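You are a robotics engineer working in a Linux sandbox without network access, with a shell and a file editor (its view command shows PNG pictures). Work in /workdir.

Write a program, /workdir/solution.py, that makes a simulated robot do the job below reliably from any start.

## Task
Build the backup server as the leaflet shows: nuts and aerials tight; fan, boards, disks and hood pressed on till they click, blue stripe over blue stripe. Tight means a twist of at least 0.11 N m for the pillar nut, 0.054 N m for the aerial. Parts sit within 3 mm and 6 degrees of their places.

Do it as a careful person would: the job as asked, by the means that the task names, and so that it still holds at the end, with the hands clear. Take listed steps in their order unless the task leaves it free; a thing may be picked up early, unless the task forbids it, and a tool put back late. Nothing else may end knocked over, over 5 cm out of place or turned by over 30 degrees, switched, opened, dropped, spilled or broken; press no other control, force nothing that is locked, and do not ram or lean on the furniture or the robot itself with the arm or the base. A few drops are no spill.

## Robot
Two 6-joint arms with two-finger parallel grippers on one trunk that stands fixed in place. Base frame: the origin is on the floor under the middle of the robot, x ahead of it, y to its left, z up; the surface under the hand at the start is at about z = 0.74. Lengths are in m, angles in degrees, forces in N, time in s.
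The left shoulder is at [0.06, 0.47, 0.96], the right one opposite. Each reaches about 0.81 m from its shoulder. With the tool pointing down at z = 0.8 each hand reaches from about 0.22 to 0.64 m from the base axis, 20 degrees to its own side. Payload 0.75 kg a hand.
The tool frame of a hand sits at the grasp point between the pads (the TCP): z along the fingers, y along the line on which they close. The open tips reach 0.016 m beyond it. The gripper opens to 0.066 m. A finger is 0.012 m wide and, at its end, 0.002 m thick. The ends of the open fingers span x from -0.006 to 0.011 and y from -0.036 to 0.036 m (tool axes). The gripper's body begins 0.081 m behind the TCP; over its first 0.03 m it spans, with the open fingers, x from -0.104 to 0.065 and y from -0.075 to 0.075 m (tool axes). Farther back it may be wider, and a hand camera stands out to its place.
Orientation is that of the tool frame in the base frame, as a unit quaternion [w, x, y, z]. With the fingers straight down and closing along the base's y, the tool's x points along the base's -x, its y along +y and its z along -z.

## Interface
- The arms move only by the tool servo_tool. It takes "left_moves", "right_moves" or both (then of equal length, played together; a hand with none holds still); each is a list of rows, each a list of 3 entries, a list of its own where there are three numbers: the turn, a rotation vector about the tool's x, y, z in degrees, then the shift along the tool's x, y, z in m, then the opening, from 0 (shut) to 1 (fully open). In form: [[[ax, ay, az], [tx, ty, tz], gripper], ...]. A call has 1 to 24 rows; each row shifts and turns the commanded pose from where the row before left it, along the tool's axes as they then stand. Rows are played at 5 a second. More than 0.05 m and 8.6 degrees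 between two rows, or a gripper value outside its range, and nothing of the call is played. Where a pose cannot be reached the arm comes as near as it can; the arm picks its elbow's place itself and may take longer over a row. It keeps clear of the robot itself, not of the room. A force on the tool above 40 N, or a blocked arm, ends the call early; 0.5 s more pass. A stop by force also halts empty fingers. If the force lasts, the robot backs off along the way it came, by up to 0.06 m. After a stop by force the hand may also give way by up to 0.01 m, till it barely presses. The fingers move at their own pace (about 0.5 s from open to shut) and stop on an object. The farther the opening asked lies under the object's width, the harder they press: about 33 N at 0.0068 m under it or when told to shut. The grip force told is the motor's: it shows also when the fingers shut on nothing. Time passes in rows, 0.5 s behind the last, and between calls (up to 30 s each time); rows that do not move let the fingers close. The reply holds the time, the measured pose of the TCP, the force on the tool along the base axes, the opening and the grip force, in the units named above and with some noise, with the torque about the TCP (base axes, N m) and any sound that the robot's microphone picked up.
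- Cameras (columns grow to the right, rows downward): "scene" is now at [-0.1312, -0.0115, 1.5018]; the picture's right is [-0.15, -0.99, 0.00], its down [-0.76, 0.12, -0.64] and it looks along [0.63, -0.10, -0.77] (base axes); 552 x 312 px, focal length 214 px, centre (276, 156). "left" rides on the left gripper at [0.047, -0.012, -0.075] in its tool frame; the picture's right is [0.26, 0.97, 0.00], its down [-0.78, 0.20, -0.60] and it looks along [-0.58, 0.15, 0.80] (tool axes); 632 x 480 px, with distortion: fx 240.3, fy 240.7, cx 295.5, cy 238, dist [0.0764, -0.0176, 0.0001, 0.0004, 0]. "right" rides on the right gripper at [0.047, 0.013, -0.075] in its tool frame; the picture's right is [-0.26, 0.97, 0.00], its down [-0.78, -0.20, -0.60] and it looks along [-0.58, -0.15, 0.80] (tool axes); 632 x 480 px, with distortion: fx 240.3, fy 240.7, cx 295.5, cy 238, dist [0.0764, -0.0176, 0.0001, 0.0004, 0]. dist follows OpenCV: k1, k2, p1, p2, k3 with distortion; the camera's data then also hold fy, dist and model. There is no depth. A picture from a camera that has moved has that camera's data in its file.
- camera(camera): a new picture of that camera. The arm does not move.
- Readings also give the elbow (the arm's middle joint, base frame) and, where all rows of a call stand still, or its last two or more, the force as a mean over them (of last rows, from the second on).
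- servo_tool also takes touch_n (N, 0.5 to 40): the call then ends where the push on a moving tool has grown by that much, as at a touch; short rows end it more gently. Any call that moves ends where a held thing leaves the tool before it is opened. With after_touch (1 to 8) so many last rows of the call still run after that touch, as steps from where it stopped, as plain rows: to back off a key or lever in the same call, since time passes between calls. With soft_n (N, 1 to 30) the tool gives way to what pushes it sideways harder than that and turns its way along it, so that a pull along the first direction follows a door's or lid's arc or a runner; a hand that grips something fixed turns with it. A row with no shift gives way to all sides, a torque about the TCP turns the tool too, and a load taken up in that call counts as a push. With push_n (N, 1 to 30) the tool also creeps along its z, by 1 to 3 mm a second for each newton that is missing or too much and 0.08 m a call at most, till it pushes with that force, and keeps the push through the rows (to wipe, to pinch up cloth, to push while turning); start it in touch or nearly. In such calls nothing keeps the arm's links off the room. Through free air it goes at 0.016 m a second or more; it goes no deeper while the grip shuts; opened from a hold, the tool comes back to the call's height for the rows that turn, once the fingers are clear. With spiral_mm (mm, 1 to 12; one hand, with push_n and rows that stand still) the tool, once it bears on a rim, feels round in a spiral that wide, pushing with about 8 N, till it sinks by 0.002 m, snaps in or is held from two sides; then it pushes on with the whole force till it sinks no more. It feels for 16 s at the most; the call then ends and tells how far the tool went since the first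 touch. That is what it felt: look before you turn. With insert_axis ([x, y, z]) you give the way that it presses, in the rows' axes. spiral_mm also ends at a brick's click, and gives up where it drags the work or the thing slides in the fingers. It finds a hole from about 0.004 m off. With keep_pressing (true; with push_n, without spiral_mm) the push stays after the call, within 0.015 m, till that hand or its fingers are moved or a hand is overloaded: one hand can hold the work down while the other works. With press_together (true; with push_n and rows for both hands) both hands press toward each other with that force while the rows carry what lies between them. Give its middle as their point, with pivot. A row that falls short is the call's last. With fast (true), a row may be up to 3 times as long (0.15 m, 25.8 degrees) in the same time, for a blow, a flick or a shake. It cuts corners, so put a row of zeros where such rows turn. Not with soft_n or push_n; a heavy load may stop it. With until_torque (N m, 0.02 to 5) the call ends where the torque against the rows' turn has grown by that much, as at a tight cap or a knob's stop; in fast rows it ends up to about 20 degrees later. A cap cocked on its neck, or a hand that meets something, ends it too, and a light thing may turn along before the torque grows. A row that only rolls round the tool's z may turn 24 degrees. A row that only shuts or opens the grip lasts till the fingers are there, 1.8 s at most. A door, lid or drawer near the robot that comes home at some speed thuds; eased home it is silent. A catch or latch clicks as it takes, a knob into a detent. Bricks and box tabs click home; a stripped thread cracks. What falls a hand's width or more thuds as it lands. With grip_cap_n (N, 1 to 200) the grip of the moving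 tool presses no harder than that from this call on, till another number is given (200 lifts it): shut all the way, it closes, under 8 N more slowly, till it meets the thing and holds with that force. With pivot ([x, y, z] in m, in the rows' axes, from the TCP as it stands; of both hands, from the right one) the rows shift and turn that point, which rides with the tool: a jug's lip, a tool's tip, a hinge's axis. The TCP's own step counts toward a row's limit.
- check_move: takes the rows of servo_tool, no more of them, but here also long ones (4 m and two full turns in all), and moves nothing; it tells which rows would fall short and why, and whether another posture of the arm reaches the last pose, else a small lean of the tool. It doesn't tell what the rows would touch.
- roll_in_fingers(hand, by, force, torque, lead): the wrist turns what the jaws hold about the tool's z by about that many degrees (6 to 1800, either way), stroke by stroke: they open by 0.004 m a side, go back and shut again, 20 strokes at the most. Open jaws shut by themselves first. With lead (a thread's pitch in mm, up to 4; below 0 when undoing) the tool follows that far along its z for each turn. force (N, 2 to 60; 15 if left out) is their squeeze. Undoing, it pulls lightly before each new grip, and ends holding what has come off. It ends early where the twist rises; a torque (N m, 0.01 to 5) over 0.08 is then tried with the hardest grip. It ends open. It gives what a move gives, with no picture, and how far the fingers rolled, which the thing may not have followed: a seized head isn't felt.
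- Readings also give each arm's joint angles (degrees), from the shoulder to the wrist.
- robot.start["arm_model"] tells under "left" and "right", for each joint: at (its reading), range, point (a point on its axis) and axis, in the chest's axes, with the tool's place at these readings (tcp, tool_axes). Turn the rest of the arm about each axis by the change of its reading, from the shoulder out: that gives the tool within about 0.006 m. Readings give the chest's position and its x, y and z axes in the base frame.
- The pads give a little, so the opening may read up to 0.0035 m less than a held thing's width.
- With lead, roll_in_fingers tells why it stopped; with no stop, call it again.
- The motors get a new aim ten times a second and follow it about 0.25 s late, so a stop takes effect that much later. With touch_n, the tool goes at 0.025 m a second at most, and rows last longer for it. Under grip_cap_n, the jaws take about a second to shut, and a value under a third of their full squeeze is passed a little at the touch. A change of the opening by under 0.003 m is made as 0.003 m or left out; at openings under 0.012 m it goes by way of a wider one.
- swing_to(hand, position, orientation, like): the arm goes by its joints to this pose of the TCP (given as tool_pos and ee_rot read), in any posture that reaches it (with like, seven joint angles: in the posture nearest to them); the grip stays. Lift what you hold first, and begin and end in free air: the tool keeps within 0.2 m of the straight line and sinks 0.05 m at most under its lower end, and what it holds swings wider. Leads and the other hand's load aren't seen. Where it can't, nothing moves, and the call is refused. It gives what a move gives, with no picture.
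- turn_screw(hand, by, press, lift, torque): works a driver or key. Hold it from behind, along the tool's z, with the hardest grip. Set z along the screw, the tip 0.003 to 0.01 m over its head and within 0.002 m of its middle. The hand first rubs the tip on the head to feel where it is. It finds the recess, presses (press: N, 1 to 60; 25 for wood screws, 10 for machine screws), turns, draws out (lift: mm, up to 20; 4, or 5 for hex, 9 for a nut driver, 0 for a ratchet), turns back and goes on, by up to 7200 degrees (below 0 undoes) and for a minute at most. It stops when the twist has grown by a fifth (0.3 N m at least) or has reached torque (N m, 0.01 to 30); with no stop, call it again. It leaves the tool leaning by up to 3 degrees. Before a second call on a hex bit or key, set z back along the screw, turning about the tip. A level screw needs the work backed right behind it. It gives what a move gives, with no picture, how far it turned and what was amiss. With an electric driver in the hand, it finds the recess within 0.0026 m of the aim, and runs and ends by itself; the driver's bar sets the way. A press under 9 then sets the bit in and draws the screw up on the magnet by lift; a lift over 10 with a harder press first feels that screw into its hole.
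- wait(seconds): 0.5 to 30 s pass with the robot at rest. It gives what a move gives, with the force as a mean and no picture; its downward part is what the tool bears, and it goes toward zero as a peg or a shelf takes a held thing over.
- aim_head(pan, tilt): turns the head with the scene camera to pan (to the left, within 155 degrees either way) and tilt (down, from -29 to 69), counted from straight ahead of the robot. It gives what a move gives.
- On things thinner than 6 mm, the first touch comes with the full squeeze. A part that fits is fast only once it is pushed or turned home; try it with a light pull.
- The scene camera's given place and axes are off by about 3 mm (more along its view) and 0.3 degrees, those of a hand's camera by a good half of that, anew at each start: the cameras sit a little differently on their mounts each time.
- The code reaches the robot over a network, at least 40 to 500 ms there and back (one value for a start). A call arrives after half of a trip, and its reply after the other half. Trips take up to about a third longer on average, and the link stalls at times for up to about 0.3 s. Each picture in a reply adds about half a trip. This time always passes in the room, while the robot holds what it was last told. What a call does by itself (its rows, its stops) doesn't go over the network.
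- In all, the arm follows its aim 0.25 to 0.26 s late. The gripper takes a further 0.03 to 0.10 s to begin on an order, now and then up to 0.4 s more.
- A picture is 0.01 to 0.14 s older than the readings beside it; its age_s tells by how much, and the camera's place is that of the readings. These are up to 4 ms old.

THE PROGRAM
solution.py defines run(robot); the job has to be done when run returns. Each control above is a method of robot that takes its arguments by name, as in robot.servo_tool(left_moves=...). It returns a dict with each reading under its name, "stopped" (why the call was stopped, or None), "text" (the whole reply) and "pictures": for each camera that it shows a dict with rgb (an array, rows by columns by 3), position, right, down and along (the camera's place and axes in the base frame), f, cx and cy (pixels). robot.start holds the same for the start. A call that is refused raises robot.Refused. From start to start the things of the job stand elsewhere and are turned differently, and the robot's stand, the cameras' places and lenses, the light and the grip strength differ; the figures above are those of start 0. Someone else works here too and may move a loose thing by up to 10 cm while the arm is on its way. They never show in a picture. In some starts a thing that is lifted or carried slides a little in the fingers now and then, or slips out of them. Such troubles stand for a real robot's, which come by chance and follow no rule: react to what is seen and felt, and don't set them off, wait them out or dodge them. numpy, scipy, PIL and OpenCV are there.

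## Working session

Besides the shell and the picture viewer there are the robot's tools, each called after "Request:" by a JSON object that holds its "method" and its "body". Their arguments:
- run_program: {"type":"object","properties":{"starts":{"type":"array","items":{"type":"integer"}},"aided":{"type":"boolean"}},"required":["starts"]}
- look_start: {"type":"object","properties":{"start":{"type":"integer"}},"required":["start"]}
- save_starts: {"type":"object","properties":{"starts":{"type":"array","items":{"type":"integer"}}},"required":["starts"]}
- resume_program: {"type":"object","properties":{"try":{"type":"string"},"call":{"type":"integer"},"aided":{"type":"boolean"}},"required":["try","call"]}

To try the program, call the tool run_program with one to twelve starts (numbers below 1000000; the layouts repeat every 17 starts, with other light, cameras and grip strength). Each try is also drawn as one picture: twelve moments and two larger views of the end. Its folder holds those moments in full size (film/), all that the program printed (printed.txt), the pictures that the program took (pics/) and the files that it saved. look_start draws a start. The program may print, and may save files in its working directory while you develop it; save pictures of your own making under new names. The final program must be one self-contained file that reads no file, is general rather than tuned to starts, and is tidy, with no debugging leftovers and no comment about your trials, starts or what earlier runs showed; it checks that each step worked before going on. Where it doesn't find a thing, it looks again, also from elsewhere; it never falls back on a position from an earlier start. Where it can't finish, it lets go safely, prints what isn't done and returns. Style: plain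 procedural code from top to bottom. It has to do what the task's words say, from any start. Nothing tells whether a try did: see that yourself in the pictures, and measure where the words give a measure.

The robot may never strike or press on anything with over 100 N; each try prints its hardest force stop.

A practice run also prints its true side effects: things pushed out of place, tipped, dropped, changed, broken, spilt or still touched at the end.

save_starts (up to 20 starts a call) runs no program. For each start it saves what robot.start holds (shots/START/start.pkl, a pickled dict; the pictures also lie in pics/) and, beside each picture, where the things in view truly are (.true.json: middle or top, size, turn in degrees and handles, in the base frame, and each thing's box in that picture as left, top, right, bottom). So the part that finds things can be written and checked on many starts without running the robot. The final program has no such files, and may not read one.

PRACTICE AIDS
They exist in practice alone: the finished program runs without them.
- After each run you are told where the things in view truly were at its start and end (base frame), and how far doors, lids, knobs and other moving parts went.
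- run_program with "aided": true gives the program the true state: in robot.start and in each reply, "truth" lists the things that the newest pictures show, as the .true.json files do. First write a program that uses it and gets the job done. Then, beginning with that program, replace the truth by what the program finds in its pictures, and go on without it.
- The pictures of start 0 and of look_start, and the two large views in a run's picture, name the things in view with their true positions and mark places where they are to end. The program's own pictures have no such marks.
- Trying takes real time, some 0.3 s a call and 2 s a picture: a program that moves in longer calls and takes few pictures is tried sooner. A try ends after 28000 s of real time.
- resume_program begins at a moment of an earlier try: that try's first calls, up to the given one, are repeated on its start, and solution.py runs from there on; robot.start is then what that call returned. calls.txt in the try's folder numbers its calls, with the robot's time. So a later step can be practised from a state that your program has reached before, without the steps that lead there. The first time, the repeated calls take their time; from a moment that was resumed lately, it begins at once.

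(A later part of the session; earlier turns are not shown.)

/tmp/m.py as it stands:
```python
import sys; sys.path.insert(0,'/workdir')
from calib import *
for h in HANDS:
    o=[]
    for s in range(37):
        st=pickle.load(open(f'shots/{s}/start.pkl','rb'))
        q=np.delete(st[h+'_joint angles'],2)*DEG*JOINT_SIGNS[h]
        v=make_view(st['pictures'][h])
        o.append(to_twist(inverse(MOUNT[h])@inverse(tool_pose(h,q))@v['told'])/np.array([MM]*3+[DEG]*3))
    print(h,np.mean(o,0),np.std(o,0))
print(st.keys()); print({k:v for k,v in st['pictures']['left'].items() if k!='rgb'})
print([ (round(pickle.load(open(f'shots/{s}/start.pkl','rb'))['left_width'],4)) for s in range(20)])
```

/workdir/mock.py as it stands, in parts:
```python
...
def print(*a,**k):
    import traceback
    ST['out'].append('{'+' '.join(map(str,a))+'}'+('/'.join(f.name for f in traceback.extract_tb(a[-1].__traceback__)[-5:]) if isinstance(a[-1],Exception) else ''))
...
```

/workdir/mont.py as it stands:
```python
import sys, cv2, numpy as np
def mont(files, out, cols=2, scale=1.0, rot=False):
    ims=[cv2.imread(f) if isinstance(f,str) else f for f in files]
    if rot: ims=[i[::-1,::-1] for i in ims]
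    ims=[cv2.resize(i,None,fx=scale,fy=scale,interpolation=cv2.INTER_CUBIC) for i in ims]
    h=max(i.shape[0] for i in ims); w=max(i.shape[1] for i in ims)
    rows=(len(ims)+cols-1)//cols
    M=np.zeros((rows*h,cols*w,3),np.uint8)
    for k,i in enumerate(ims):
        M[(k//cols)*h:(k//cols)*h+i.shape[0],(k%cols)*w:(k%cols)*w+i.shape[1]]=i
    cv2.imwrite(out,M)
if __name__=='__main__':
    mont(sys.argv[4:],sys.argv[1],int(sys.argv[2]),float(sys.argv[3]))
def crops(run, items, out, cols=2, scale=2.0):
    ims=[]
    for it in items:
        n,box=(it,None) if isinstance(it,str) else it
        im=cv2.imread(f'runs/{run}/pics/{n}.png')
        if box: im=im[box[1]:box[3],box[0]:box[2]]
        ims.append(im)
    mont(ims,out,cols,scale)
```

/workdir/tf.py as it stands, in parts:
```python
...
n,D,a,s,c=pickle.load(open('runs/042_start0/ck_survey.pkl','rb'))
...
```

Request:
{"method": "run_program", "body": {"starts": [250,251,252,253,254,255,256,257,258,259,260,261]}}

```text
start 250: the program ran to its end; ended at 1668 s after 972 calls; force stops 0; side effects: none; picture: runs/078_start250/film.png
truly, at the start (base frame, m): server case middle [0.492, 0.134, 0.757], turned -85.0 degrees; processor middle [0.306, 0.035, 0.764], turned -86.0 degrees; heat sink middle [0.267, 0.197, 0.753], turned -176.0 degrees; pillar nut middle [0.339, 0.163, 0.747], turned 179.0 degrees; pillar nut middle [0.238, 0.071, 0.747], turned 48.0 degrees; cooling fan middle [0.363, 0.129, 0.746], turned 173.0 degrees; memory module middle [0.395, 0.339, 0.769], turned -78.0 degrees; memory module middle [0.404, 0.296, 0.769], turned -78.0 degrees; wireless card middle [0.337, 0.304, 0.77], turned -78.0 degrees; hard disk middle [0.509, 0.362, 0.789], turned -78.0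 degrees; hard disk middle [0.518, 0.319, 0.789], turned -78.0 degrees; server hood middle [0.475, -0.072, 0.792], turned 6.0 degrees; aerial middle [0.316, -0.102, 0.796], turned -86.0 degrees; aerial middle [0.319, -0.146, 0.796], turned -86.0 degrees; peg holder middle [0.312, -0.052, 0.751], turned -86.0 degrees; slotted holder middle [0.448, 0.327, 0.754], turned -78.0 degrees
truly, at the end (base frame, m): server hood middle [0.421, 0.164, 0.802], turned 24.0 degrees; aerial middle [0.331, 0.18, 0.882], turned 84.0 degrees; aerial middle [0.468, 0.242, 0.882], turned 85.0 degrees; webcam middle [0.375, 0.525, 0.749], turned -6.0 degrees; brown pizza box left front ear middle [0.328, 0.681, 0.741], turned to -0.0 degrees (shut 90.0, open 0.0); slotted holder middle [0.447, 0.328, 0.754], turned -78.0 degrees; brown pizza box inner wall middle [0.435, 0.624, 0.741], turned to -0.0 degrees (shut 90.0, open 0.0); usb hub middle [0.505, 0.53, 0.748], turned 5.0 degrees; brown pizza box front wall middle [0.435, 0.681, 0.741], turned to -0.0 degrees (shut 90.0, open 0.0); brown pizza box left side middle [0.328, 0.788, 0.741], turned to -0.0 degrees (shut 90.0, open 0.0); brown pizza box right front ear middle [0.542, 0.681, 0.741], turned to -0.0 degrees (shut 90.0, open 0.0)
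truly, parts that move: brown pizza box left front ear turns from 90 (shut) to 0 (open) degrees: -0 at the start, -0 to -0 on the way, -0 at the end; brown pizza box inner wall turns from 90 (shut) to 0 (open) degrees: -0 at the start, -0 to -0 on the way, -0 at the end; brown pizza box wall top turns from 90 (shut) to 0 (open) degrees: -0 at the start, -0 to -0 on the way, -0 at the end; brown pizza box front wall turns from 90 (shut) to 0 (open) degrees: -0 at the start, -0 to -0 on the way, -0 at the end; brown pizza box left side turns from 90 (shut) to 0 (open) degrees: -0 at the start, -0 to -0 on the way, -0 at the end; brown pizza box right front ear turns from 90 (shut) to 0 (open) degrees: -0 at the start, -0 to -0 on the way, -0 at the end
Setback with the hood: the case is not where it was
Setback with the hood: the case is not where it was
Setback with the aerial 1: the fingers do not get round the aerial 1
The server is built.

start 251: the program ran to its end; ended at 1431 s after 845 calls; force stops 0; side effects: none; picture: runs/078_start251/film.png
truly, at the start (base frame, m): server case middle [0.523, 0.093, 0.757], turned -89.0 degrees; processor middle [0.329, 0.008, 0.764], turned -90.0 degrees; heat sink middle [0.339, 0.149, 0.753], turned 20.0 degrees; pillar nut middle [0.417, 0.046, 0.747], turned -6.0 degrees; pillar nut middle [0.64, 0.035, 0.747], turned -137.0 degrees; cooling fan middle [0.533, 0.368, 0.746], turned -159.0 degrees; memory module middle [0.46, 0.296, 0.769], turned -90.0 degrees; memory module middle [0.459, 0.252, 0.769], turned -90.0 degrees; wireless card middle [0.396, 0.275, 0.77], turned -90.0 degrees; hard disk middle [0.577, 0.296, 0.789], turned -90.0 degrees; hard disk middle [0.576, 0.252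, 0.789], turned -90.0 degrees; server hood middle [0.517, -0.133, 0.792], turned 6.0 degrees; aerial middle [0.329, -0.129, 0.796], turned -90.0 degrees; aerial middle [0.329, -0.174, 0.796], turned -90.0 degrees; slotted holder middle [0.509, 0.274, 0.754], turned -90.0 degrees; webcam middle [0.425, 0.475, 0.749], turned -6.0 degrees
truly, at the end (base frame, m): server case middle [0.429, 0.121, 0.757], turned 17.0 degrees; server hood middle [0.429, 0.121, 0.802], turned 17.0 degrees; aerial middle [0.342, 0.149, 0.882], turned -134.0 degrees; aerial middle [0.486, 0.192, 0.882], turned -90.0 degrees; webcam middle [0.425, 0.475, 0.749], turned -6.0 degrees; brown pizza box left front ear middle [0.378, 0.631, 0.741], turned to -0.0 degrees (shut 90.0, open 0.0); brown pizza box inner wall middle [0.485, 0.574, 0.741], turned to -0.0 degrees (shut 90.0, open 0.0); brown pizza box wall top middle [0.485, 0.602, 0.741], turned to -0.0 degrees (shut 90.0, open 0.0); brown pizza box front wall middle [0.485, 0.631, 0.741], turned to -0.0 degrees (shut 90.0, open 0.0); usb hub middle [0.555, 0.48, 0.748], turned 5.0 degrees; brown pizza box left side middle [0.378, 0.738, 0.741], turned to -0.0 degrees (shut 90.0, open 0.0); slotted holder middle [0.509, 0.274, 0.754], turned -90.0 degrees; brown pizza box middle [0.485, 0.738, 0.741], turned 0.0 degrees
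truly, parts that move: brown pizza box left front ear turns from 90 (shut) to 0 (open) degrees: -0 at the start, -0 to -0 on the way, -0 at the end; brown pizza box inner wall turns from 90 (shut) to 0 (open) degrees: -0 at the start, -0 to -0 on the way, -0 at the end; brown pizza box wall top turns from 90 (shut) to 0 (open) degrees: -0 at the start, -0 to -0 on the way, -0 at the end; brown pizza box front wall turns from 90 (shut) to 0 (open) degrees: -0 at the start, -0 to -0 on the way, -0 at the end; brown pizza box left side turns from 90 (shut) to 0 (open) degrees: -0 at the start, -0 to -0 on the way, -0 at the end
The server is built.

start 252: the program ran to its end; ended at 1870 s after 981 calls; force stops 0; side effects: none; picture: runs/078_start252/film.png
truly, at the start (base frame, m): server case middle [0.512, 0.005, 0.757], turned -101.0 degrees; processor middle [0.339, -0.114, 0.764], turned -96.0 degrees; heat sink middle [0.393, 0.302, 0.753], turned 91.0 degrees; pillar nut middle [0.385, 0.069, 0.747], turned 178.0 degrees; pillar nut middle [0.291, 0.157, 0.747], turned 172.0 degrees; cooling fan middle [0.368, 0.031, 0.746], turned -115.0 degrees; memory module middle [0.454, 0.213, 0.769], turned -91.0 degrees; memory module middle [0.453, 0.169, 0.769], turned -91.0 degrees; wireless card middle [0.391, 0.192, 0.77], turned -91.0 degrees; hard disk middle [0.571, 0.21, 0.789], turned -91.0 degrees; hard disk middle [0.57, 0.166, 0.789], turned -91.0 degrees; server hood middle [0.495, -0.243, 0.792], turned -5.0 degrees; aerial middle [0.326, -0.25, 0.796], turned -96.0 degrees; aerial middle [0.322, -0.295, 0.796], turned -96.0 degrees; peg holder middle [0.331, -0.2, 0.751], turned -96.0 degrees; slotted holder middle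 [0.503, 0.19, 0.754], turned -91.0 degrees
truly, at the end (base frame, m): server case middle [0.362, 0.041, 0.757], turned -105.0 degrees; server hood middle [0.362, 0.041, 0.802], turned -104.0 degrees; aerial middle [0.431, 0.101, 0.882], turned -12.0 degrees; aerial middle [0.394, -0.044, 0.882], turned 29.0 degrees; brown pizza box left front ear middle [0.378, 0.531, 0.741], turned to -0.0 degrees (shut 90.0, open 0.0); webcam middle [0.425, 0.375, 0.749], turned -6.0 degrees; brown pizza box left side middle [0.378, 0.638, 0.741], turned to -0.0 degrees (shut 90.0, open 0.0); brown pizza box inner wall middle [0.485, 0.474, 0.741], turned to -0.0 degrees (shut 90.0, open 0.0); brown pizza box wall top middle [0.485, 0.502, 0.741], turned to -0.0 degrees (shut 90.0, open 0.0); brown pizza box front wall middle [0.485, 0.531, 0.741], turned to -0.0 degrees (shut 90.0, open 0.0); peg holder middle [0.33, -0.203, 0.751], turned -96.0 degrees; brown pizza box middle [0.485, 0.638, 0.741], turned 0.0 degrees; usb hub middle [0.555, 0.38, 0.748], turned 5.0 degrees; brown pizza box left back ear middle [0.378, 0.745, 0.741], turned to 0.0 degrees (shut 90.0, open 0.0); brown pizza box right front ear middle [0.592, 0.531, 0.741], turned to -0.0 degrees (shut 90.0, open 0.0)
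truly, parts that move: brown pizza box left front ear turns from 90 (shut) to 0 (open) degrees: -0 at the start, -0 to -0 on the way, -0 at the end; brown pizza box inner wall turns from 90 (shut) to 0 (open) degrees: -0 at the start, -0 to -0 on the way, -0 at the end; brown pizza box left side turns from 90 (shut) to 0 (open) degrees: -0 at the start, -0 to -0 on the way, -0 at the end; brown pizza box wall top turns from 90 (shut) to 0 (open) degrees: -0 at the start, -0 to -0 on the way, -0 at the end; brown pizza box front wall turns from 90 (shut) to 0 (open) degrees: -0 at the start, -0 to -0 on the way, -0 at the end; brown pizza box left back ear turns from 90 (shut) to 0 (open) degrees: 0 at the start, 0 to 0 on the way, 0 at the end; brown pizza box right front ear turns from 90 (shut) to 0 (open) degrees: -0 at the start, -0 to -0 on the way, -0 at the end
Setback with the processor: the nut 2 is not where it was
Setback with the processor: the processor does not go in
The server is built.

start 253: the program ran to its end; ended at 1649 s after 940 calls; force stops 0; side effects: none; picture: runs/078_start253/film.png
truly, at the start (base frame, m): server case middle [0.539, 0.049, 0.757], turned -113.0 degrees; processor middle [0.378, -0.056, 0.764], turned -90.0 degrees; heat sink middle [0.348, 0.126, 0.753], turned -82.0 degrees; pillar nut middle [0.307, -0.177, 0.747], turned -124.0 degrees; pillar nut middle [0.339, 0.022, 0.747], turned -111.0 degrees; cooling fan middle [0.315, 0.305, 0.746], turned 151.0 degrees; memory module middle [0.455, 0.274, 0.769], turned -75.0 degrees; memory module middle [0.467, 0.232, 0.769], turned -75.0 degrees; wireless card middle [0.4, 0.237, 0.77], turned -75.0 degrees; hard disk middle [0.569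, 0.304, 0.789], turned -75.0 degrees; hard disk middle [0.58, 0.261, 0.789], turned -75.0 degrees; server hood middle [0.55, -0.173, 0.792], turned -2.0 degrees; aerial middle [0.379, -0.193, 0.796], turned -90.0 degrees; aerial middle [0.38, -0.238, 0.796], turned -90.0 degrees; peg holder middle [0.379, -0.143, 0.751], turned -90.0 degrees; slotted holder middle [0.509, 0.265, 0.754], turned -75.0 degrees
truly, at the end (base frame, m): server case middle [0.361, 0.06, 0.757], turned -4.0 degrees; server hood middle [0.361, 0.06, 0.802], turned -4.0 degrees; aerial middle [0.29, 0.118, 0.882], turned 87.0 degrees; aerial middle [0.439, 0.106, 0.882], turned 103.0 degrees; webcam middle [0.425, 0.425, 0.749], turned -6.0 degrees; brown pizza box left front ear middle [0.378, 0.581, 0.741], turned to -0.0 degrees (shut 90.0, open 0.0); brown pizza box inner wall middle [0.485, 0.524, 0.741], turned to -0.0 degrees (shut 90.0, open 0.0); brown pizza box wall top middle [0.485, 0.552, 0.741], turned to -0.0 degrees (shut 90.0, open 0.0); brown pizza box front wall middle [0.485, 0.581, 0.741], turned to -0.0 degrees (shut 90.0, open 0.0); brown pizza box left side middle [0.378, 0.688, 0.741], turned to -0.0 degrees (shut 90.0, open 0.0); usb hub middle [0.555, 0.43, 0.748], turned 5.0 degrees; brown pizza box middle [0.485, 0.688, 0.741], turned 0.0 degrees; slotted holder middle [0.509, 0.266, 0.754], turned -75.0 degrees; brown pizza box right front ear middle [0.592, 0.581, 0.741], turned to -0.0 degrees (shut 90.0, open 0.0); peg holder middle [0.377, -0.145, 0.751], turned -90.0 degrees
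truly, parts that move: brown pizza box left front ear turns from 90 (shut) to 0 (open) degrees: -0 at the start, -0 to -0 on the way, -0 at the end; brown pizza box inner wall turns from 90 (shut) to 0 (open) degrees: -0 at the start, -0 to -0 on the way, -0 at the end; brown pizza box wall top turns from 90 (shut) to 0 (open) degrees: -0 at the start, -0 to -0 on the way, -0 at the end; brown pizza box front wall turns from 90 (shut) to 0 (open) degrees: -0 at the start, -0 to -0 on the way, -0 at the end; brown pizza box left side turns from 90 (shut) to 0 (open) degrees: -0 at the start, -0 to -0 on the way, -0 at the end; brown pizza box right front ear turns from 90 (shut) to 0 (open) degrees: -0 at the start, -0 to -0 on the way, -0 at the end
Setback with the processor: the nut 2 is not where it was
The server is built.

start 254: the program ran to its end; ended at 1491 s after 831 calls; force stops 0; side effects: none; picture: runs/078_start254/film.png
truly, at the start (base frame, m): server case middle [0.478, 0.073, 0.757], turned -81.0 degrees; processor middle [0.304, 0.021, 0.764], turned -90.0 degrees; heat sink middle [0.317, 0.16, 0.753], turned -90.0 degrees; pillar nut middle [0.232, 0.072, 0.747], turned 163.0 degrees; pillar nut middle [0.236, 0.128, 0.747], turned -118.0 degrees; cooling fan middle [0.301, 0.368, 0.746], turned -30.0 degrees; memory module middle [0.389, 0.283, 0.769], turned -89.0 degrees; memory module middle [0.389, 0.239, 0.769], turned -89.0 degrees; wireless card middle [0.326, 0.26, 0.77], turned -89.0 degrees; hard disk middle [0.506, 0.284, 0.789], turned -89.0 degrees; hard disk middle [0.506, 0.24, 0.789], turned -89.0 degrees; server hood middle [0.462, -0.14, 0.792], turned 1.0 degrees; aerial middle [0.304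, -0.116, 0.796], turned -90.0 degrees; aerial middle [0.305, -0.161, 0.796], turned -90.0 degrees; peg holder middle [0.304, -0.066, 0.751], turned -90.0 degrees; slotted holder middle [0.438, 0.261, 0.754], turned -89.0 degrees
truly, at the end (base frame, m): server case middle [0.419, 0.097, 0.757], turned 8.0 degrees; server hood middle [0.419, 0.097, 0.802], turned 8.0 degrees; aerial middle [0.338, 0.138, 0.882], turned 68.0 degrees; aerial middle [0.487, 0.159, 0.882], turned 122.0 degrees; webcam middle [0.375, 0.475, 0.749], turned -6.0 degrees; brown pizza box left front ear middle [0.328, 0.631, 0.741], turned to -0.0 degrees (shut 90.0, open 0.0); brown pizza box inner wall middle [0.435, 0.574, 0.741], turned to -0.0 degrees (shut 90.0, open 0.0); brown pizza box wall top middle [0.435, 0.602, 0.741], turned to -0.0 degrees (shut 90.0, open 0.0); usb hub middle [0.505, 0.48, 0.748], turned 5.0 degrees; brown pizza box front wall middle [0.435, 0.631, 0.741], turned to -0.0 degrees (shut 90.0, open 0.0); slotted holder middle [0.438, 0.262, 0.754], turned -89.0 degrees; brown pizza box left side middle [0.328, 0.738, 0.741], turned to -0.0 degrees (shut 90.0, open 0.0); brown pizza box right front ear middle [0.542, 0.631, 0.741], turned to -0.0 degrees (shut 90.0, open 0.0); brown pizza box middle [0.435, 0.738, 0.741], turned 0.0 degrees
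truly, parts that move: brown pizza box left front ear turns from 90 (shut) to 0 (open) degrees: -0 at the start, -0 to -0 on the way, -0 at the end; brown pizza box inner wall turns from 90 (shut) to 0 (open) degrees: -0 at the start, -0 to -0 on the way, -0 at the end; brown pizza box wall top turns from 90 (shut) to 0 (open) degrees: -0 at the start, -0 to -0 on the way, -0 at the end; brown pizza box front wall turns from 90 (shut) to 0 (open) degrees: -0 at the start, -0 to -0 on the way, -0 at the end; brown pizza box left side turns from 90 (shut) to 0 (open) degrees: -0 at the start, -0 to -0 on the way, -0 at the end; brown pizza box right front ear turns from 90 (shut) to 0 (open) degrees: -0 at the start, -0 to -0 on the way, -0 at the end
The server is built.

start 255: the program ran to its end; ended at 1769 s after 913 calls; force stops 0; side effects: none; picture: runs/078_start255/film.png
truly, at the start (base frame, m): server case middle [0.513, -0.009, 0.757], turned -96.0 degrees; processor middle [0.313, -0.097, 0.764], turned -91.0 degrees; heat sink middle [0.309, 0.056, 0.753], turned -94.0 degrees; pillar nut middle [0.382, -0.076, 0.747], turned 24.0 degrees; pillar nut middle [0.234, -0.302, 0.747], turned -164.0 degrees; cooling fan middle [0.331, -0.012, 0.746], turned -92.0 degrees; memory module middle [0.359, 0.196, 0.769], turned -85.0 degrees; memory module middle [0.363, 0.153, 0.769], turned -85.0 degrees; wireless card middle [0.298, 0.17, 0.77], turned -85.0 degrees; hard disk middle [0.476, 0.206, 0.789], turned -85.0 degrees; hard disk middle [0.479, 0.162, 0.789], turned -85.0 degrees; server hood middle [0.461, -0.218, 0.792], turned -2.0 degrees; aerial middle [0.312, -0.234, 0.796], turned -91.0 degrees; aerial middle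 [0.311, -0.279, 0.796], turned -91.0 degrees; slotted holder middle [0.41, 0.178, 0.754], turned -85.0 degrees; peg holder middle [0.312, -0.184, 0.751], turned -91.0 degrees
truly, at the end (base frame, m): server case middle [0.314, 0.017, 0.757], turned 169.0 degrees; heat sink middle [0.346, 0.012, 0.775], turned -11.0 degrees; pillar nut middle [0.355, 0.054, 0.783], turned -178.0 degrees; wireless card middle [0.391, 0.058, 0.768], turned 169.0 degrees; hard disk middle [0.27, 0.026, 0.787], turned 169.0 degrees; hard disk middle [0.239, 0.032, 0.787], turned 169.0 degrees; server hood middle [0.314, 0.017, 0.802], turned 169.0 degrees; aerial middle [0.377, -0.049, 0.882], turned 19.0 degrees; aerial middle [0.23, -0.019, 0.882], turned 34.0 degrees; brown pizza box left front ear middle [0.328, 0.531, 0.741], turned to -0.0 degrees (shut 90.0, open 0.0); webcam middle [0.375, 0.375, 0.749], turned -6.0 degrees; brown pizza box inner wall middle [0.435, 0.474, 0.741], turned to -0.0 degrees (shut 90.0, open 0.0); brown pizza box wall top middle [0.435, 0.502, 0.741], turned to -0.0 degrees (shut 90.0, open 0.0); brown pizza box front wall middle [0.435, 0.531, 0.741], turned to -0.0 degrees (shut 90.0, open 0.0); brown pizza box left side middle [0.328, 0.638, 0.741], turned to -0.0 degrees (shut 90.0, open 0.0); brown pizza box middle [0.435, 0.638, 0.741], turned 0.0 degrees
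truly, parts that move: brown pizza box left front ear turns from 90 (shut) to 0 (open) degrees: -0 at the start, -0 to -0 on the way, -0 at the end; brown pizza box inner wall turns from 90 (shut) to 0 (open) degrees: -0 at the start, -0 to -0 on the way, -0 at the end; brown pizza box wall top turns from 90 (shut) to 0 (open) degrees: -0 at the start, -0 to -0 on the way, -0 at the end; brown pizza box front wall turns from 90 (shut) to 0 (open) degrees: -0 at the start, -0 to -0 on the way, -0 at the end; brown pizza box left side turns from 90 (shut) to 0 (open) degrees: -0 at the start, -0 to -0 on the way, -0 at the end
Setback with the processor: the processor is off its seat
The server is built.

start 256: the program ran to its end; ended at 1656 s after 946 calls; force stops 0; side effects: none; picture: runs/078_start256/film.png
truly, at the start (base frame, m): server case middle [0.557, -0.016, 0.757], turned -83.0 degrees; processor middle [0.338, -0.078, 0.764], turned -98.0 degrees; heat sink middle [0.387, 0.008, 0.753], turned -95.0 degrees; pillar nut middle [0.323, -0.147, 0.761], turned 60.0 degrees; pillar nut middle [0.353, -0.249, 0.747], turned -175.0 degrees; cooling fan middle [0.372, 0.125, 0.746], turned -19.0 degrees; memory module middle [0.462, 0.257, 0.769], turned -95.0 degrees; memory module middle [0.458, 0.213, 0.769], turned -95.0 degrees; wireless card middle [0.397, 0.241, 0.77], turned -95.0 degrees; hard disk middle [0.578, 0.247, 0.789], turned -95.0 degrees; hard disk middle [0.575, 0.203, 0.789], turned -95.0 degrees; server hood middle [0.524, -0.247, 0.792], turned 2.0 degrees; aerial middle [0.319, -0.214, 0.796], turned -98.0 degrees; aerial middle [0.312, -0.258, 0.796], turned -98.0 degrees; slotted holder middle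 [0.509, 0.231, 0.754], turned -95.0 degrees; peg holder middle [0.326, -0.164, 0.751], turned -98.0 degrees
truly, at the end (base frame, m): server case middle [0.372, 0.062, 0.757], turned -117.0 degrees; server hood middle [0.372, 0.062, 0.802], turned -117.0 degrees; aerial middle [0.452, 0.105, 0.882], turned 6.0 degrees; aerial middle [0.384, -0.029, 0.882], turned 18.0 degrees; brown pizza box left front ear middle [0.378, 0.531, 0.741], turned to -0.0 degrees (shut 90.0, open 0.0); webcam middle [0.425, 0.375, 0.749], turned -6.0 degrees; brown pizza box left side middle [0.378, 0.638, 0.741], turned to -0.0 degrees (shut 90.0, open 0.0); brown pizza box inner wall middle [0.485, 0.474, 0.741], turned to -0.0 degrees (shut 90.0, open 0.0); brown pizza box wall top middle [0.485, 0.502, 0.741], turned to -0.0 degrees (shut 90.0, open 0.0); brown pizza box front wall middle [0.485, 0.531, 0.741], turned to -0.0 degrees (shut 90.0, open 0.0); brown pizza box middle [0.485, 0.638, 0.741], turned 0.0 degrees; usb hub middle [0.555, 0.38, 0.748], turned 5.0 degrees; brown pizza box left back ear middle [0.378, 0.745, 0.741], turned to 0.0 degrees (shut 90.0, open 0.0); peg holder middle [0.326, -0.164, 0.751], turned -98.0 degrees; brown pizza box right front ear middle [0.592, 0.531, 0.741], turned to -0.0 degrees (shut 90.0, open 0.0); slotted holder middle [0.509, 0.231, 0.754], turned -95.0 degrees
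truly, parts that move: brown pizza box left front ear turns from 90 (shut) to 0 (open) degrees: -0 at the start, -0 to -0 on the way, -0 at the end; brown pizza box left side turns from 90 (shut) to 0 (open) degrees: -0 at the start, -0 to -0 on the way, -0 at the end; brown pizza box inner wall turns from 90 (shut) to 0 (open) degrees: -0 at the start, -0 to -0 on the way, -0 at the end; brown pizza box wall top turns from 90 (shut) to 0 (open) degrees: -0 at the start, -0 to -0 on the way, -0 at the end; brown pizza box front wall turns from 90 (shut) to 0 (open) degrees: -0 at the start, -0 to -0 on the way, -0 at the end; brown pizza box left back ear turns from 90 (shut) to 0 (open) degrees: 0 at the start, 0 to 0 on the way, 0 at the end; brown pizza box right front ear turns from 90 (shut) to 0 (open) degrees: -0 at the start, -0 to -0 on the way, -0 at the end
Setback with the nut 1: the fingers do not get round the nut 1
Setback with the nut 2: the fingers do not get round the nut 2
The server is built.

start 257: the program ran to its end; ended at 1594 s after 908 calls; force stops 0; side effects: none; picture: runs/078_start257/film.png
truly, at the start (base frame, m): server case middle [0.599, 0.05, 0.757], turned 0.0 degrees; processor middle [0.357, -0.026, 0.764], turned -88.0 degrees; heat sink middle [0.442, 0.122, 0.753], turned -6.0 degrees; pillar nut middle [0.567, 0.16, 0.747], turned 75.0 degrees; pillar nut middle [0.338, 0.152, 0.747], turned -118.0 degrees; cooling fan middle [0.365, 0.057, 0.746], turned 8.0 degrees; memory module middle [0.487, 0.291, 0.769], turned -84.0 degrees; memory module middle [0.492, 0.247, 0.769], turned -84.0 degrees; wireless card middle [0.427, 0.263, 0.77], turned -84.0 degrees; hard disk middle [0.604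, 0.302, 0.789], turned -84.0 degrees; hard disk middle [0.608, 0.258, 0.789], turned -84.0 degrees; server hood middle [0.569, -0.158, 0.792], turned -23.0 degrees; aerial middle [0.361, -0.163, 0.796], turned -88.0 degrees; aerial middle [0.363, -0.208, 0.796], turned -88.0 degrees; webcam middle [0.475, 0.425, 0.749], turned -6.0 degrees; slotted holder middle [0.539, 0.274, 0.754], turned -84.0 degrees
truly, at the end (base frame, m): server case middle [0.499, -0.122, 0.757], turned 110.0 degrees; server hood middle [0.499, -0.122, 0.802], turned 109.0 degrees; aerial middle [0.475, -0.21, 0.882], turned 37.0 degrees; aerial middle [0.425, -0.069, 0.882], turned 43.0 degrees; brown pizza box left front ear middle [0.428, 0.581, 0.741], turned to -0.0 degrees (shut 90.0, open 0.0); webcam middle [0.475, 0.425, 0.749], turned -6.0 degrees; brown pizza box inner wall middle [0.535, 0.524, 0.741], turned to -0.0 degrees (shut 90.0, open 0.0); brown pizza box left side middle [0.428, 0.688, 0.741], turned to -0.0 degrees (shut 90.0, open 0.0); brown pizza box wall top middle [0.535, 0.552, 0.741], turned to -0.0 degrees (shut 90.0, open 0.0); brown pizza box front wall middle [0.535, 0.581, 0.741], turned to -0.0 degrees (shut 90.0, open 0.0); slotted holder middle [0.539, 0.274, 0.754], turned -84.0 degrees; usb hub middle [0.605, 0.43, 0.748], turned 5.0 degrees
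truly, parts that move: brown pizza box left front ear turns from 90 (shut) to 0 (open) degrees: -0 at the start, -0 to -0 on the way, -0 at the end; brown pizza box inner wall turns from 90 (shut) to 0 (open) degrees: -0 at the start, -0 to -0 on the way, -0 at the end; brown pizza box left side turns from 90 (shut) to 0 (open) degrees: -0 at the start, -0 to -0 on the way, -0 at the end; brown pizza box wall top turns from 90 (shut) to 0 (open) degrees: -0 at the start, -0 to -0 on the way, -0 at the end; brown pizza box front wall turns from 90 (shut) to 0 (open) degrees: -0 at the start, -0 to -0 on the way, -0 at the end
The server is built.

start 258: the program ran to its end; ended at 1449 s after 853 calls; force stops 0; side effects: none; picture: runs/078_start258/film.png
truly, at the start (base frame, m): server case middle [0.547, 0.045, 0.757], turned -92.0 degrees; processor middle [0.318, -0.053, 0.764], turned -82.0 degrees; heat sink middle [0.342, 0.106, 0.753], turned -90.0 degrees; pillar nut middle [0.394, 0.161, 0.747], turned -158.0 degrees; pillar nut middle [0.382, -0.191, 0.747], turned 4.0 degrees; cooling fan middle [0.413, -0.054, 0.746], turned -97.0 degrees; memory module middle [0.431, 0.277, 0.769], turned -95.0 degrees; memory module middle [0.427, 0.233, 0.769], turned -95.0 degrees; wireless card middle [0.366, 0.261, 0.77], turned -95.0 degrees; hard disk middle [0.547, 0.266, 0.789], turned -95.0 degrees; hard disk middle [0.543, 0.223, 0.789], turned -95.0 degrees; server hood middle [0.544, -0.185, 0.792], turned -5.0 degrees; aerial middle [0.338, -0.189, 0.796], turned -82.0 degrees; aerial middle [0.344, -0.234, 0.796], turned -82.0 degrees; peg holder middle [0.331, -0.14, 0.751], turned -82.0 degrees; slotted holder middle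 [0.478, 0.251, 0.754], turned -95.0 degrees
truly, at the end (base frame, m): server case middle [0.324, 0.118, 0.757], turned 87.0 degrees; server hood middle [0.324, 0.118, 0.802], turned 87.0 degrees; aerial middle [0.268, 0.045, 0.882], turned 27.0 degrees; aerial middle [0.275, 0.195, 0.882], turned 178.0 degrees; webcam middle [0.425, 0.425, 0.749], turned -6.0 degrees; brown pizza box left front ear middle [0.378, 0.581, 0.741], turned to -0.0 degrees (shut 90.0, open 0.0); brown pizza box inner wall middle [0.485, 0.524, 0.741], turned to -0.0 degrees (shut 90.0, open 0.0); brown pizza box wall top middle [0.485, 0.552, 0.741], turned to -0.0 degrees (shut 90.0, open 0.0); brown pizza box front wall middle [0.485, 0.581, 0.741], turned to -0.0 degrees (shut 90.0, open 0.0); brown pizza box left side middle [0.378, 0.688, 0.741], turned to -0.0 degrees (shut 90.0, open 0.0); usb hub middle [0.555, 0.43, 0.748], turned 5.0 degrees; slotted holder middle [0.477, 0.251, 0.754], turned -95.0 degrees; brown pizza box middle [0.485, 0.688, 0.741], turned 0.0 degrees; peg holder middle [0.33, -0.14, 0.751], turned -82.0 degrees; brown pizza box right front ear middle [0.592, 0.581, 0.741], turned to -0.0 degrees (shut 90.0, open 0.0)
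truly, parts that move: brown pizza box left front ear turns from 90 (shut) to 0 (open) degrees: -0 at the start, -0 to -0 on the way, -0 at the end; brown pizza box inner wall turns from 90 (shut) to 0 (open) degrees: -0 at the start, -0 to -0 on the way, -0 at the end; brown pizza box wall top turns from 90 (shut) to 0 (open) degrees: -0 at the start, -0 to -0 on the way, -0 at the end; brown pizza box front wall turns from 90 (shut) to 0 (open) degrees: -0 at the start, -0 to -0 on the way, -0 at the end; brown pizza box left side turns from 90 (shut) to 0 (open) degrees: -0 at the start, -0 to -0 on the way, -0 at the end; brown pizza box right front ear turns from 90 (shut) to 0 (open) degrees: -0 at the start, -0 to -0 on the way, -0 at the end
Setback with the processor: a place is beyond the left hand's reach
The server is built.

start 259: the program ran to its end; ended at 2128 s after 1135 calls; force stops 0; side effects: none; picture: runs/078_start259/film.png
truly, at the start (base frame, m): server case middle [0.478, 0.067, 0.757], turned 92.0 degrees; processor middle [0.351, 0.012, 0.764], turned -89.0 degrees; heat sink middle [0.339, 0.17, 0.753], turned -162.0 degrees; pillar nut middle [0.308, -0.23, 0.747], turned 170.0 degrees; pillar nut middle [0.294, -0.178, 0.747], turned -96.0 degrees; cooling fan middle [0.319, 0.28, 0.746], turned -115.0 degrees; memory module middle [0.456, 0.328, 0.769], turned -95.0 degrees; memory module middle [0.452, 0.284, 0.769], turned -95.0 degrees; wireless card middle [0.391, 0.312, 0.77], turned -95.0 degrees; hard disk middle [0.573, 0.317, 0.789], turned -95.0 degrees; hard disk middle [0.568, 0.273, 0.789], turned -95.0 degrees; server hood middle [0.536, -0.127, 0.792], turned 0.0 degrees; aerial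 middle [0.354, -0.125, 0.796], turned -89.0 degrees; aerial middle [0.355, -0.17, 0.796], turned -89.0 degrees; slotted holder middle [0.503, 0.301, 0.754], turned -95.0 degrees; peg holder middle [0.353, -0.075, 0.751], turned -89.0 degrees
truly, at the end (base frame, m): server case middle [0.403, 0.158, 0.757], turned 79.0 degrees; server hood middle [0.403, 0.158, 0.802], turned 79.0 degrees; aerial middle [0.337, 0.095, 0.882], turned 64.0 degrees; aerial middle [0.367, 0.242, 0.882], turned -82.0 degrees; webcam middle [0.425, 0.475, 0.749], turned -6.0 degrees; brown pizza box left front ear middle [0.378, 0.631, 0.741], turned to -0.0 degrees (shut 90.0, open 0.0); brown pizza box inner wall middle [0.485, 0.574, 0.741], turned to -0.0 degrees (shut 90.0, open 0.0); brown pizza box wall top middle [0.485, 0.602, 0.741], turned to -0.0 degrees (shut 90.0, open 0.0); brown pizza box front wall middle [0.485, 0.631, 0.741], turned to -0.0 degrees (shut 90.0, open 0.0); usb hub middle [0.555, 0.48, 0.748], turned 5.0 degrees; slotted holder middle [0.503, 0.301, 0.754], turned -95.0 degrees; brown pizza box left side middle [0.378, 0.738, 0.741], turned to -0.0 degrees (shut 90.0, open 0.0)
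truly, parts that move: brown pizza box left front ear turns from 90 (shut) to 0 (open) degrees: -0 at the start, -0 to -0 on the way, -0 at the end; brown pizza box inner wall turns from 90 (shut) to 0 (open) degrees: -0 at the start, -0 to -0 on the way, -0 at the end; brown pizza box wall top turns from 90 (shut) to 0 (open) degrees: -0 at the start, -0 to -0 on the way, -0 at the end; brown pizza box front wall turns from 90 (shut) to 0 (open) degrees: -0 at the start, -0 to -0 on the way, -0 at the end; brown pizza box left side turns from 90 (shut) to 0 (open) degrees: -0 at the start, -0 to -0 on the way, -0 at the end
Setback with the nut 2: the nut 2 is not where it was
The server is built.

start 260: the program ran to its end; ended at 2103 s after 1037 calls; force stops 0; side effects: none; picture: runs/078_start260/film.png
truly, at the start (base frame, m): server case middle [0.603, -0.029, 0.757], turned -95.0 degrees; processor middle [0.416, -0.109, 0.764], turned -96.0 degrees; heat sink middle [0.6, 0.295, 0.753], turned 91.0 degrees; pillar nut middle [0.335, -0.102, 0.747], turned 130.0 degrees; pillar nut middle [0.358, -0.289, 0.753], turned 172.0 degrees; cooling fan middle [0.406, 0.032, 0.746], turned -148.0 degrees; memory module middle [0.417, 0.21, 0.769], turned -90.0 degrees; memory module middle [0.417, 0.166, 0.769], turned -90.0 degrees; wireless card middle [0.354, 0.188, 0.77], turned -90.0 degrees; hard disk middle [0.534, 0.209, 0.789], turned -90.0 degrees; hard disk middle [0.534, 0.165, 0.789], turned -90.0 degrees; server hood middle [0.568, -0.236, 0.792], turned -7.0 degrees; aerial middle [0.402, -0.245, 0.796], turned -96.0 degrees; aerial middle [0.398, -0.29, 0.796], turned -96.0 degrees; peg holder middle [0.407, -0.195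, 0.751], turned -96.0 degrees; slotted holder middle [0.467, 0.188, 0.754], turned -90.0 degrees
truly, at the end (base frame, m): server case middle [0.404, 0.066, 0.757], turned 0.0 degrees; server hood middle [0.404, 0.066, 0.802], turned 0.0 degrees; aerial middle [0.329, 0.118, 0.882], turned 90.0 degrees; aerial middle [0.479, 0.119, 0.882], turned 75.0 degrees; brown pizza box left front ear middle [0.428, 0.531, 0.741], turned to -0.0 degrees (shut 90.0, open 0.0); webcam middle [0.475, 0.375, 0.749], turned -6.0 degrees; brown pizza box left side middle [0.428, 0.638, 0.741], turned to -0.0 degrees (shut 90.0, open 0.0); brown pizza box inner wall middle [0.535, 0.474, 0.741], turned to -0.0 degrees (shut 90.0, open 0.0); brown pizza box wall top middle [0.535, 0.502, 0.741], turned to -0.0 degrees (shut 90.0, open 0.0); brown pizza box front wall middle [0.535, 0.531, 0.741], turned to -0.0 degrees (shut 90.0, open 0.0); peg holder middle [0.407, -0.196, 0.751], turned -96.0 degrees; brown pizza box middle [0.535, 0.638, 0.741], turned 0.0 degrees; brown pizza box left back ear middle [0.428, 0.745, 0.741], turned to 0.0 degrees (shut 90.0, open 0.0); usb hub middle [0.605, 0.38, 0.748], turned 5.0 degrees; slotted holder middle [0.467, 0.188, 0.754], turned -90.0 degrees
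truly, parts that move: brown pizza box left front ear turns from 90 (shut) to 0 (open) degrees: -0 at the start, -0 to -0 on the way, -0 at the end; brown pizza box left side turns from 90 (shut) to 0 (open) degrees: -0 at the start, -0 to -0 on the way, -0 at the end; brown pizza box inner wall turns from 90 (shut) to 0 (open) degrees: -0 at the start, -0 to -0 on the way, -0 at the end; brown pizza box wall top turns from 90 (shut) to 0 (open) degrees: -0 at the start, -0 to -0 on the way, -0 at the end; brown pizza box front wall turns from 90 (shut) to 0 (open) degrees: -0 at the start, -0 to -0 on the way, -0 at the end; brown pizza box left back ear turns from 90 (shut) to 0 (open) degrees: 0 at the start, 0 to 0 on the way, 0 at the end
Setback with the processor: the case is not where it was
Setback with the processor: the case is not where it was
The server is built.

start 261: the program ran to its end; ended at 1401 s after 843 calls; force stops 0; side effects: none; picture: runs/078_start261/film.png
truly, at the start (base frame, m): server case middle [0.448, 0.027, 0.757], turned -95.0 degrees; processor middle [0.224, -0.019, 0.764], turned -93.0 degrees; heat sink middle [0.301, 0.097, 0.753], turned 161.0 degrees; pillar nut middle [0.301, 0.011, 0.747], turned 133.0 degrees; pillar nut middle [0.276, -0.096, 0.747], turned 67.0 degrees; cooling fan middle [0.321, -0.05, 0.746], turned 87.0 degrees; memory module middle [0.324, 0.255, 0.769], turned -95.0 degrees; memory module middle [0.321, 0.211, 0.769], turned -95.0 degrees; wireless card middle [0.26, 0.239, 0.77], turned -95.0 degrees; hard disk middle [0.441, 0.244, 0.789], turned -95.0 degrees; hard disk middle [0.437, 0.201, 0.789], turned -95.0 degrees; server hood middle [0.438, -0.192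, 0.792], turned 7.0 degrees; aerial middle [0.216, -0.156, 0.796], turned -93.0 degrees; aerial middle [0.214, -0.201, 0.796], turned -93.0 degrees; peg holder middle [0.219, -0.106, 0.751], turned -93.0 degrees; slotted holder middle [0.372, 0.228, 0.754], turned -95.0 degrees
truly, at the end (base frame, m): server case middle [0.335, 0.013, 0.757], turned -91.0 degrees; server hood middle [0.335, 0.013, 0.802], turned -91.0 degrees; aerial middle [0.388, 0.088, 0.882], turned 163.0 degrees; aerial middle [0.385, -0.062, 0.882], turned 74.0 degrees; webcam middle [0.325, 0.425, 0.749], turned -6.0 degrees; brown pizza box left front ear middle [0.278, 0.581, 0.741], turned to -0.0 degrees (shut 90.0, open 0.0); brown pizza box inner wall middle [0.385, 0.524, 0.741], turned to -0.0 degrees (shut 90.0, open 0.0); brown pizza box wall top middle [0.385, 0.552, 0.741], turned to -0.0 degrees (shut 90.0, open 0.0); brown pizza box front wall middle [0.385, 0.581, 0.741], turned to -0.0 degrees (shut 90.0, open 0.0); usb hub middle [0.455, 0.43, 0.748], turned 5.0 degrees; brown pizza box left side middle [0.278, 0.688, 0.741], turned to -0.0 degrees (shut 90.0, open 0.0); brown pizza box right front ear middle [0.492, 0.581, 0.741], turned to -0.0 degrees (shut 90.0, open 0.0); brown pizza box middle [0.385, 0.688, 0.741], turned 0.0 degrees; slotted holder middle [0.372, 0.229, 0.754], turned -95.0 degrees; brown pizza box right side middle [0.492, 0.688, 0.741], turned to -0.0 degrees (shut 90.0, open 0.0); brown pizza box left back ear middle [0.278, 0.795, 0.741], turned to 0.0 degrees (shut 90.0, open 0.0)
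truly, parts that move: brown pizza box left front ear turns from 90 (shut) to 0 (open) degrees: -0 at the start, -0 to -0 on the way, -0 at the end; brown pizza box inner wall turns from 90 (shut) to 0 (open) degrees: -0 at the start, -0 to -0 on the way, -0 at the end; brown pizza box wall top turns from 90 (shut) to 0 (open) degrees: -0 at the start, -0 to -0 on the way, -0 at the end; brown pizza box front wall turns from 90 (shut) to 0 (open) degrees: -0 at the start, -0 to -0 on the way, -0 at the end; brown pizza box left side turns from 90 (shut) to 0 (open) degrees: -0 at the start, -0 to -0 on the way, -0 at the end; brown pizza box right front ear turns from 90 (shut) to 0 (open) degrees: -0 at the start, -0 to -0 on the way, -0 at the end; brown pizza box right side turns from 90 (shut) to 0 (open) degrees: -0 at the start, -0 to -0 on the way, -0 at the end; brown pizza box left back ear turns from 90 (shut) to 0 (open) degrees: 0 at the start, 0 to 0 on the way, 0 at the end
The server is built.
```

```bash
cd /workdir && ls runs/078_start250 && ls runs/078_start250/film && head -20 runs/078_start250/calls.txt && ls runs/078_start250/pics | wc -l && ls runs/078_start250/pics | tail -4; cat ok.py
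```

```text
calls.txt
film
film.png
pics
printed.txt
solution.py
00_0s.png
01_58s.png
02_101s.png
03_160s.png
04_263s.png
05_408s.png
06_565s.png
07_772s.png
08_952s.png
09_1176s.png
10_1373s.png
11_1668s.png
1 0.8 s swing_to
2 1.6 s swing_to
3 6.3 s servo_tool
4 7.1 s swing_to
5 8.2 s servo_tool
6 11.0 s servo_tool
7 12.1 s swing_to
8 12.2 s camera
9 14.3 s servo_tool
10 15.1 s swing_to
11 15.2 s camera
12 18.1 s servo_tool
13 19.0 s swing_to
14 19.1 s camera
15 21.0 s servo_tool
16 21.8 s swing_to
17 21.9 s camera
18 24.2 s servo_tool
19 25.1 s swing_to
20 26.1 s servo_tool
344
984_left.json
984_left.png
995_left.json
995_left.png
import sys,glob,re
for r in sorted(glob.glob('runs/'+sys.argv[1]+'*')):
    t=open(r+'/log.txt').read(); b=re.findall(r'BUILT (.*?) (True|False) .*?true \[(.*?)\] yaw (\S+) tilt (\d+)',t)
    Z={'processor':760,'heat sink':775,'nut':783,'fan':790,'wireless card':768,'memory':767,'disk':787,'hood':802,'aerial':882}
    bad=[(n,p,tl) for n,o,p,y,tl in b if o!='True' or abs(float(p.split(',')[2])*1000-Z[re.sub(r' \d','',n)])>1.1 or int(tl)>2]
    print(r,len(b),bad)
```

View /workdir/runs/078_start250/film.png

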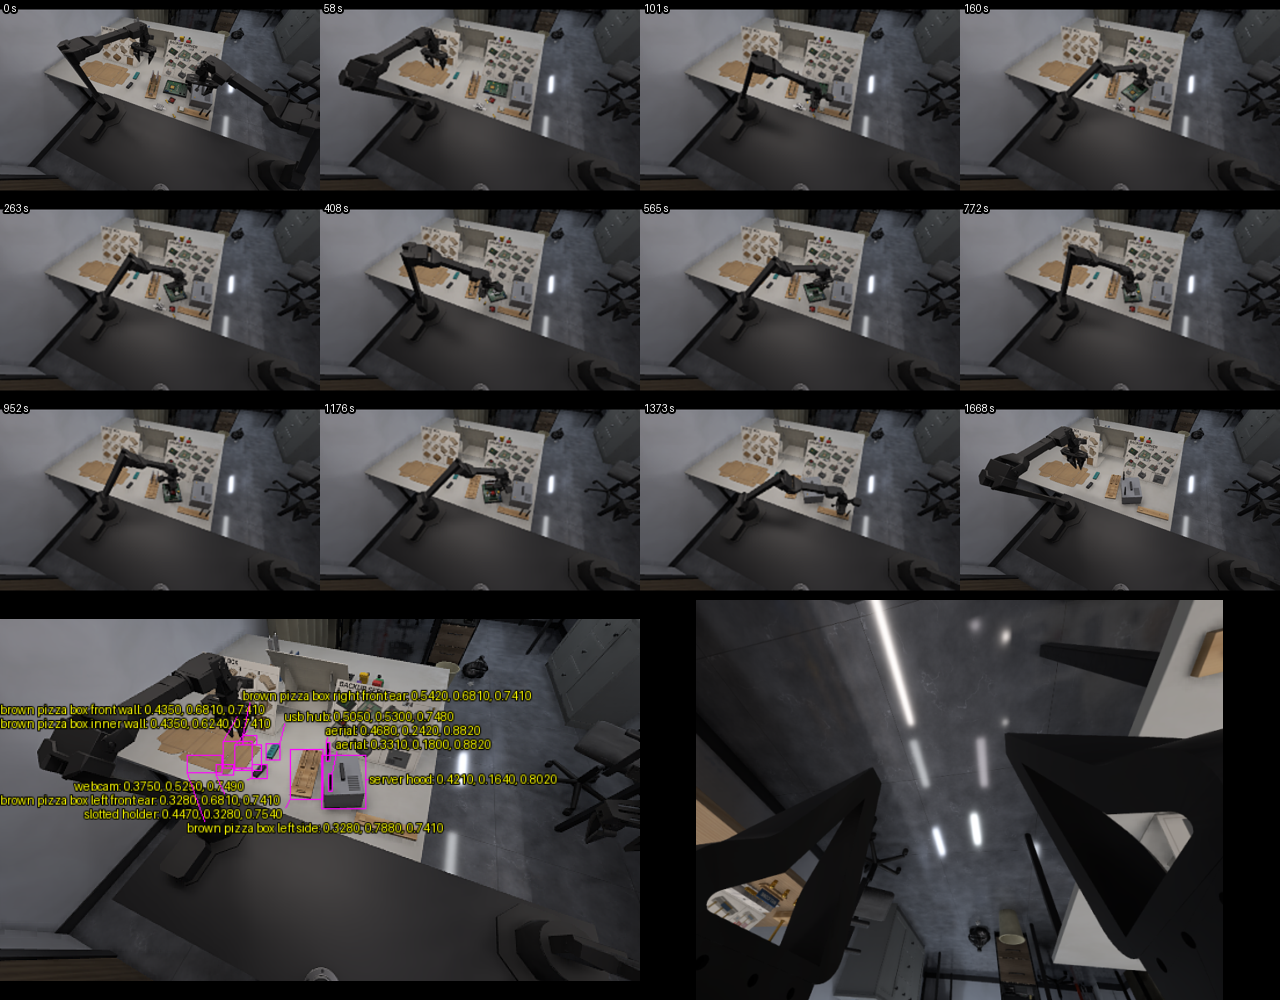

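```bash
cd /workdir && cat > /tmp/green.py <<'EOF'
import glob,re,cv2,numpy as np,sys,json
for r in sorted(glob.glob('runs/'+sys.argv[1]+'*')):
    fs=sorted(glob.glob(r+'/pics/*.png'),key=lambda f:int(re.findall(r'(\d+)_\w+\.png',f)[0]))
    out=[]
    for f in fs[-60:]:
        im=cv2.imread(f).astype(int); b,g,rr=im[...,0],im[...,1],im[...,2]
        fr=((g>rr+12)&(g>b+4)&(g>rr*1.3)).mean()
        out.append('%s:%d'%(f.split('/')[-1][:-4].replace('_left','l').replace('_right','r').replace('_scene','s'),fr*1000))
    rolls=[int(l.split()[0]) for l in open(r+'/calls.txt') if 'roll_in' in l]
    print(r,'rolls',rolls); print(' '.join(out))
EOF
python3 /tmp/green.py 078_start25[01]; cat m.py
```

```text
runs/078_start250 rolls []
637l:20 639l:20 671l:22 676r:23 681l:21 692l:22 697l:9 699l:10 704l:10 708l:23 710l:22 720l:26 726l:83 728l:89 734l:85 736l:96 742l:83 747l:8 750l:13 753l:24 756l:6 762r:0 765r:7 768r:12 775r:24 778r:23 782r:23 787r:0 795r:0 802l:15 804l:18 808l:8 813l:0 817r:0 821l:0 834l:0 839l:0 841l:0 848l:0 851l:0 855l:0 859l:0 861l:0 880l:0 882l:0 888l:0 898l:0 907l:0 916l:0 942l:0 944l:0 952l:0 957l:0 959l:0 977l:0 979l:0 984l:0 995l:0 1005l:0 1014l:0
runs/078_start251 rolls []
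518l:68 523l:5 525l:6 529l:7 534l:34 536l:27 546l:33 550l:42 552l:35 556l:40 560l:47 562l:58 574l:52 579l:72 581l:66 585l:72 589l:39 591l:48 604l:39 609l:0 611l:0 616l:0 620l:21 622l:26 635l:28 640l:0 642l:0 646l:0 650l:25 652l:26 664l:25 672r:5 674r:3 678r:1 681r:0 685l:3 690r:0 705r:0 714l:0 716l:0 724l:0 729l:0 731l:0 752l:0 754l:0 760l:0 769l:0 778l:0 787l:0 814l:0 816l:0 824l:0 827l:0 829l:0 849l:0 851l:0 856l:0 866l:0 875l:0 885l:0
import sys,cv2,glob
from mont import mont
# usage: m.py run cols scale n[:x0,y0,x1,y1] ...   (n = call number; prefix r for raw picture)
run,cols,sc=sys.argv[1],int(sys.argv[2]),float(sys.argv[3]); ims=[]; box=None
run=glob.glob('runs/'+run+'*')[0]
def raw(n):
    P=sorted(glob.glob(run+'/pics/*.png'),key=lambda f:int(f.split('/')[-1].split('_')[0])); C=[int(l.split()[0].strip(':.')) for l in open(run+'/calls.txt') if 'camera' in l]
    return P[len(P)-len(C)+C.index(n)]
for a in sys.argv[4:]:
    n,*b=a.split(':')
    if b: box=[int(v) for v in b[0].split(',')] if b[0] else None
    if n[0]=='r':
        im=cv2.resize(cv2.imread(raw(int(n[1:]))),None,fx=2,fy=2,interpolation=cv2.INTER_CUBIC)
    else: im=cv2.imread(run+'/see_%04d.jpg'%int(n))
    if box: im=im[2*box[1]:2*box[3],2*box[0]:2*box[2]]
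    im=cv2.resize(im,None,fx=sc/2,fy=sc/2,interpolation=cv2.INTER_AREA if sc<2 else cv2.INTER_CUBIC); cv2.putText(im,n,(5,20),0,0.6,(0,255,255),2); ims.append(im)
mont(ims,'v/a.png',cols)
```

```bash
cd /workdir && cat > /tmp/green2.py <<'EOF'
import glob,re,cv2,numpy as np,sys,json
sys.path.insert(0,'/workdir')
from mont import mont
ims=[]
for r in sorted(glob.glob('runs/'+sys.argv[1]+'*')):
    fs=sorted(glob.glob(r+'/pics/*.png'),key=lambda f:int(re.findall(r'(\d+)_\w+\.png',f)[0]))
    C=[int(l.split()[0]) for l in open(r+'/calls.txt') if 'camera' in l]
    for k in range(1,80):
        im=cv2.imread(fs[-k]); i=im.astype(int); b,g,rr=i[...,0],i[...,1],i[...,2]
        fr=((g>rr+12)&(g>b+4)&(g>rr*1.3)).mean()
        if fr>0.015: break
    print(r,fs[-k].split('/')[-1],'call',C[-k],round(fr,3))
    im=cv2.resize(im,(632,480)); im=np.clip(255*(im/255.)**0.7,0,255).astype(np.uint8); cv2.putText(im,r[-3:]+' call %d'%C[-k],(5,25),0,0.8,(0,255,255),2); ims.append(cv2.resize(im,None,fx=0.75,fy=0.75,interpolation=cv2.INTER_AREA))
mont(ims,'v/a.png',4)
EOF
python3 /tmp/green2.py 078_
```

```text
runs/078_start250 804_left.png call 745 0.019
runs/078_start251 664_left.png call 609 0.025
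runs/078_start252 808_left.png call 748 0.043
runs/078_start253 748_left.png call 691 0.041
runs/078_start254 643_left.png call 590 0.033
runs/078_start255 778_left.png call 718 0.046
runs/078_start256 764_left.png call 707 0.03
runs/078_start257 640_left.png call 584 0.055
runs/078_start258 687_left.png call 633 0.044
runs/078_start259 955_left.png call 892 0.052
runs/078_start260 855_left.png call 792 0.032
runs/078_start261 658_left.png call 607 0.053
```

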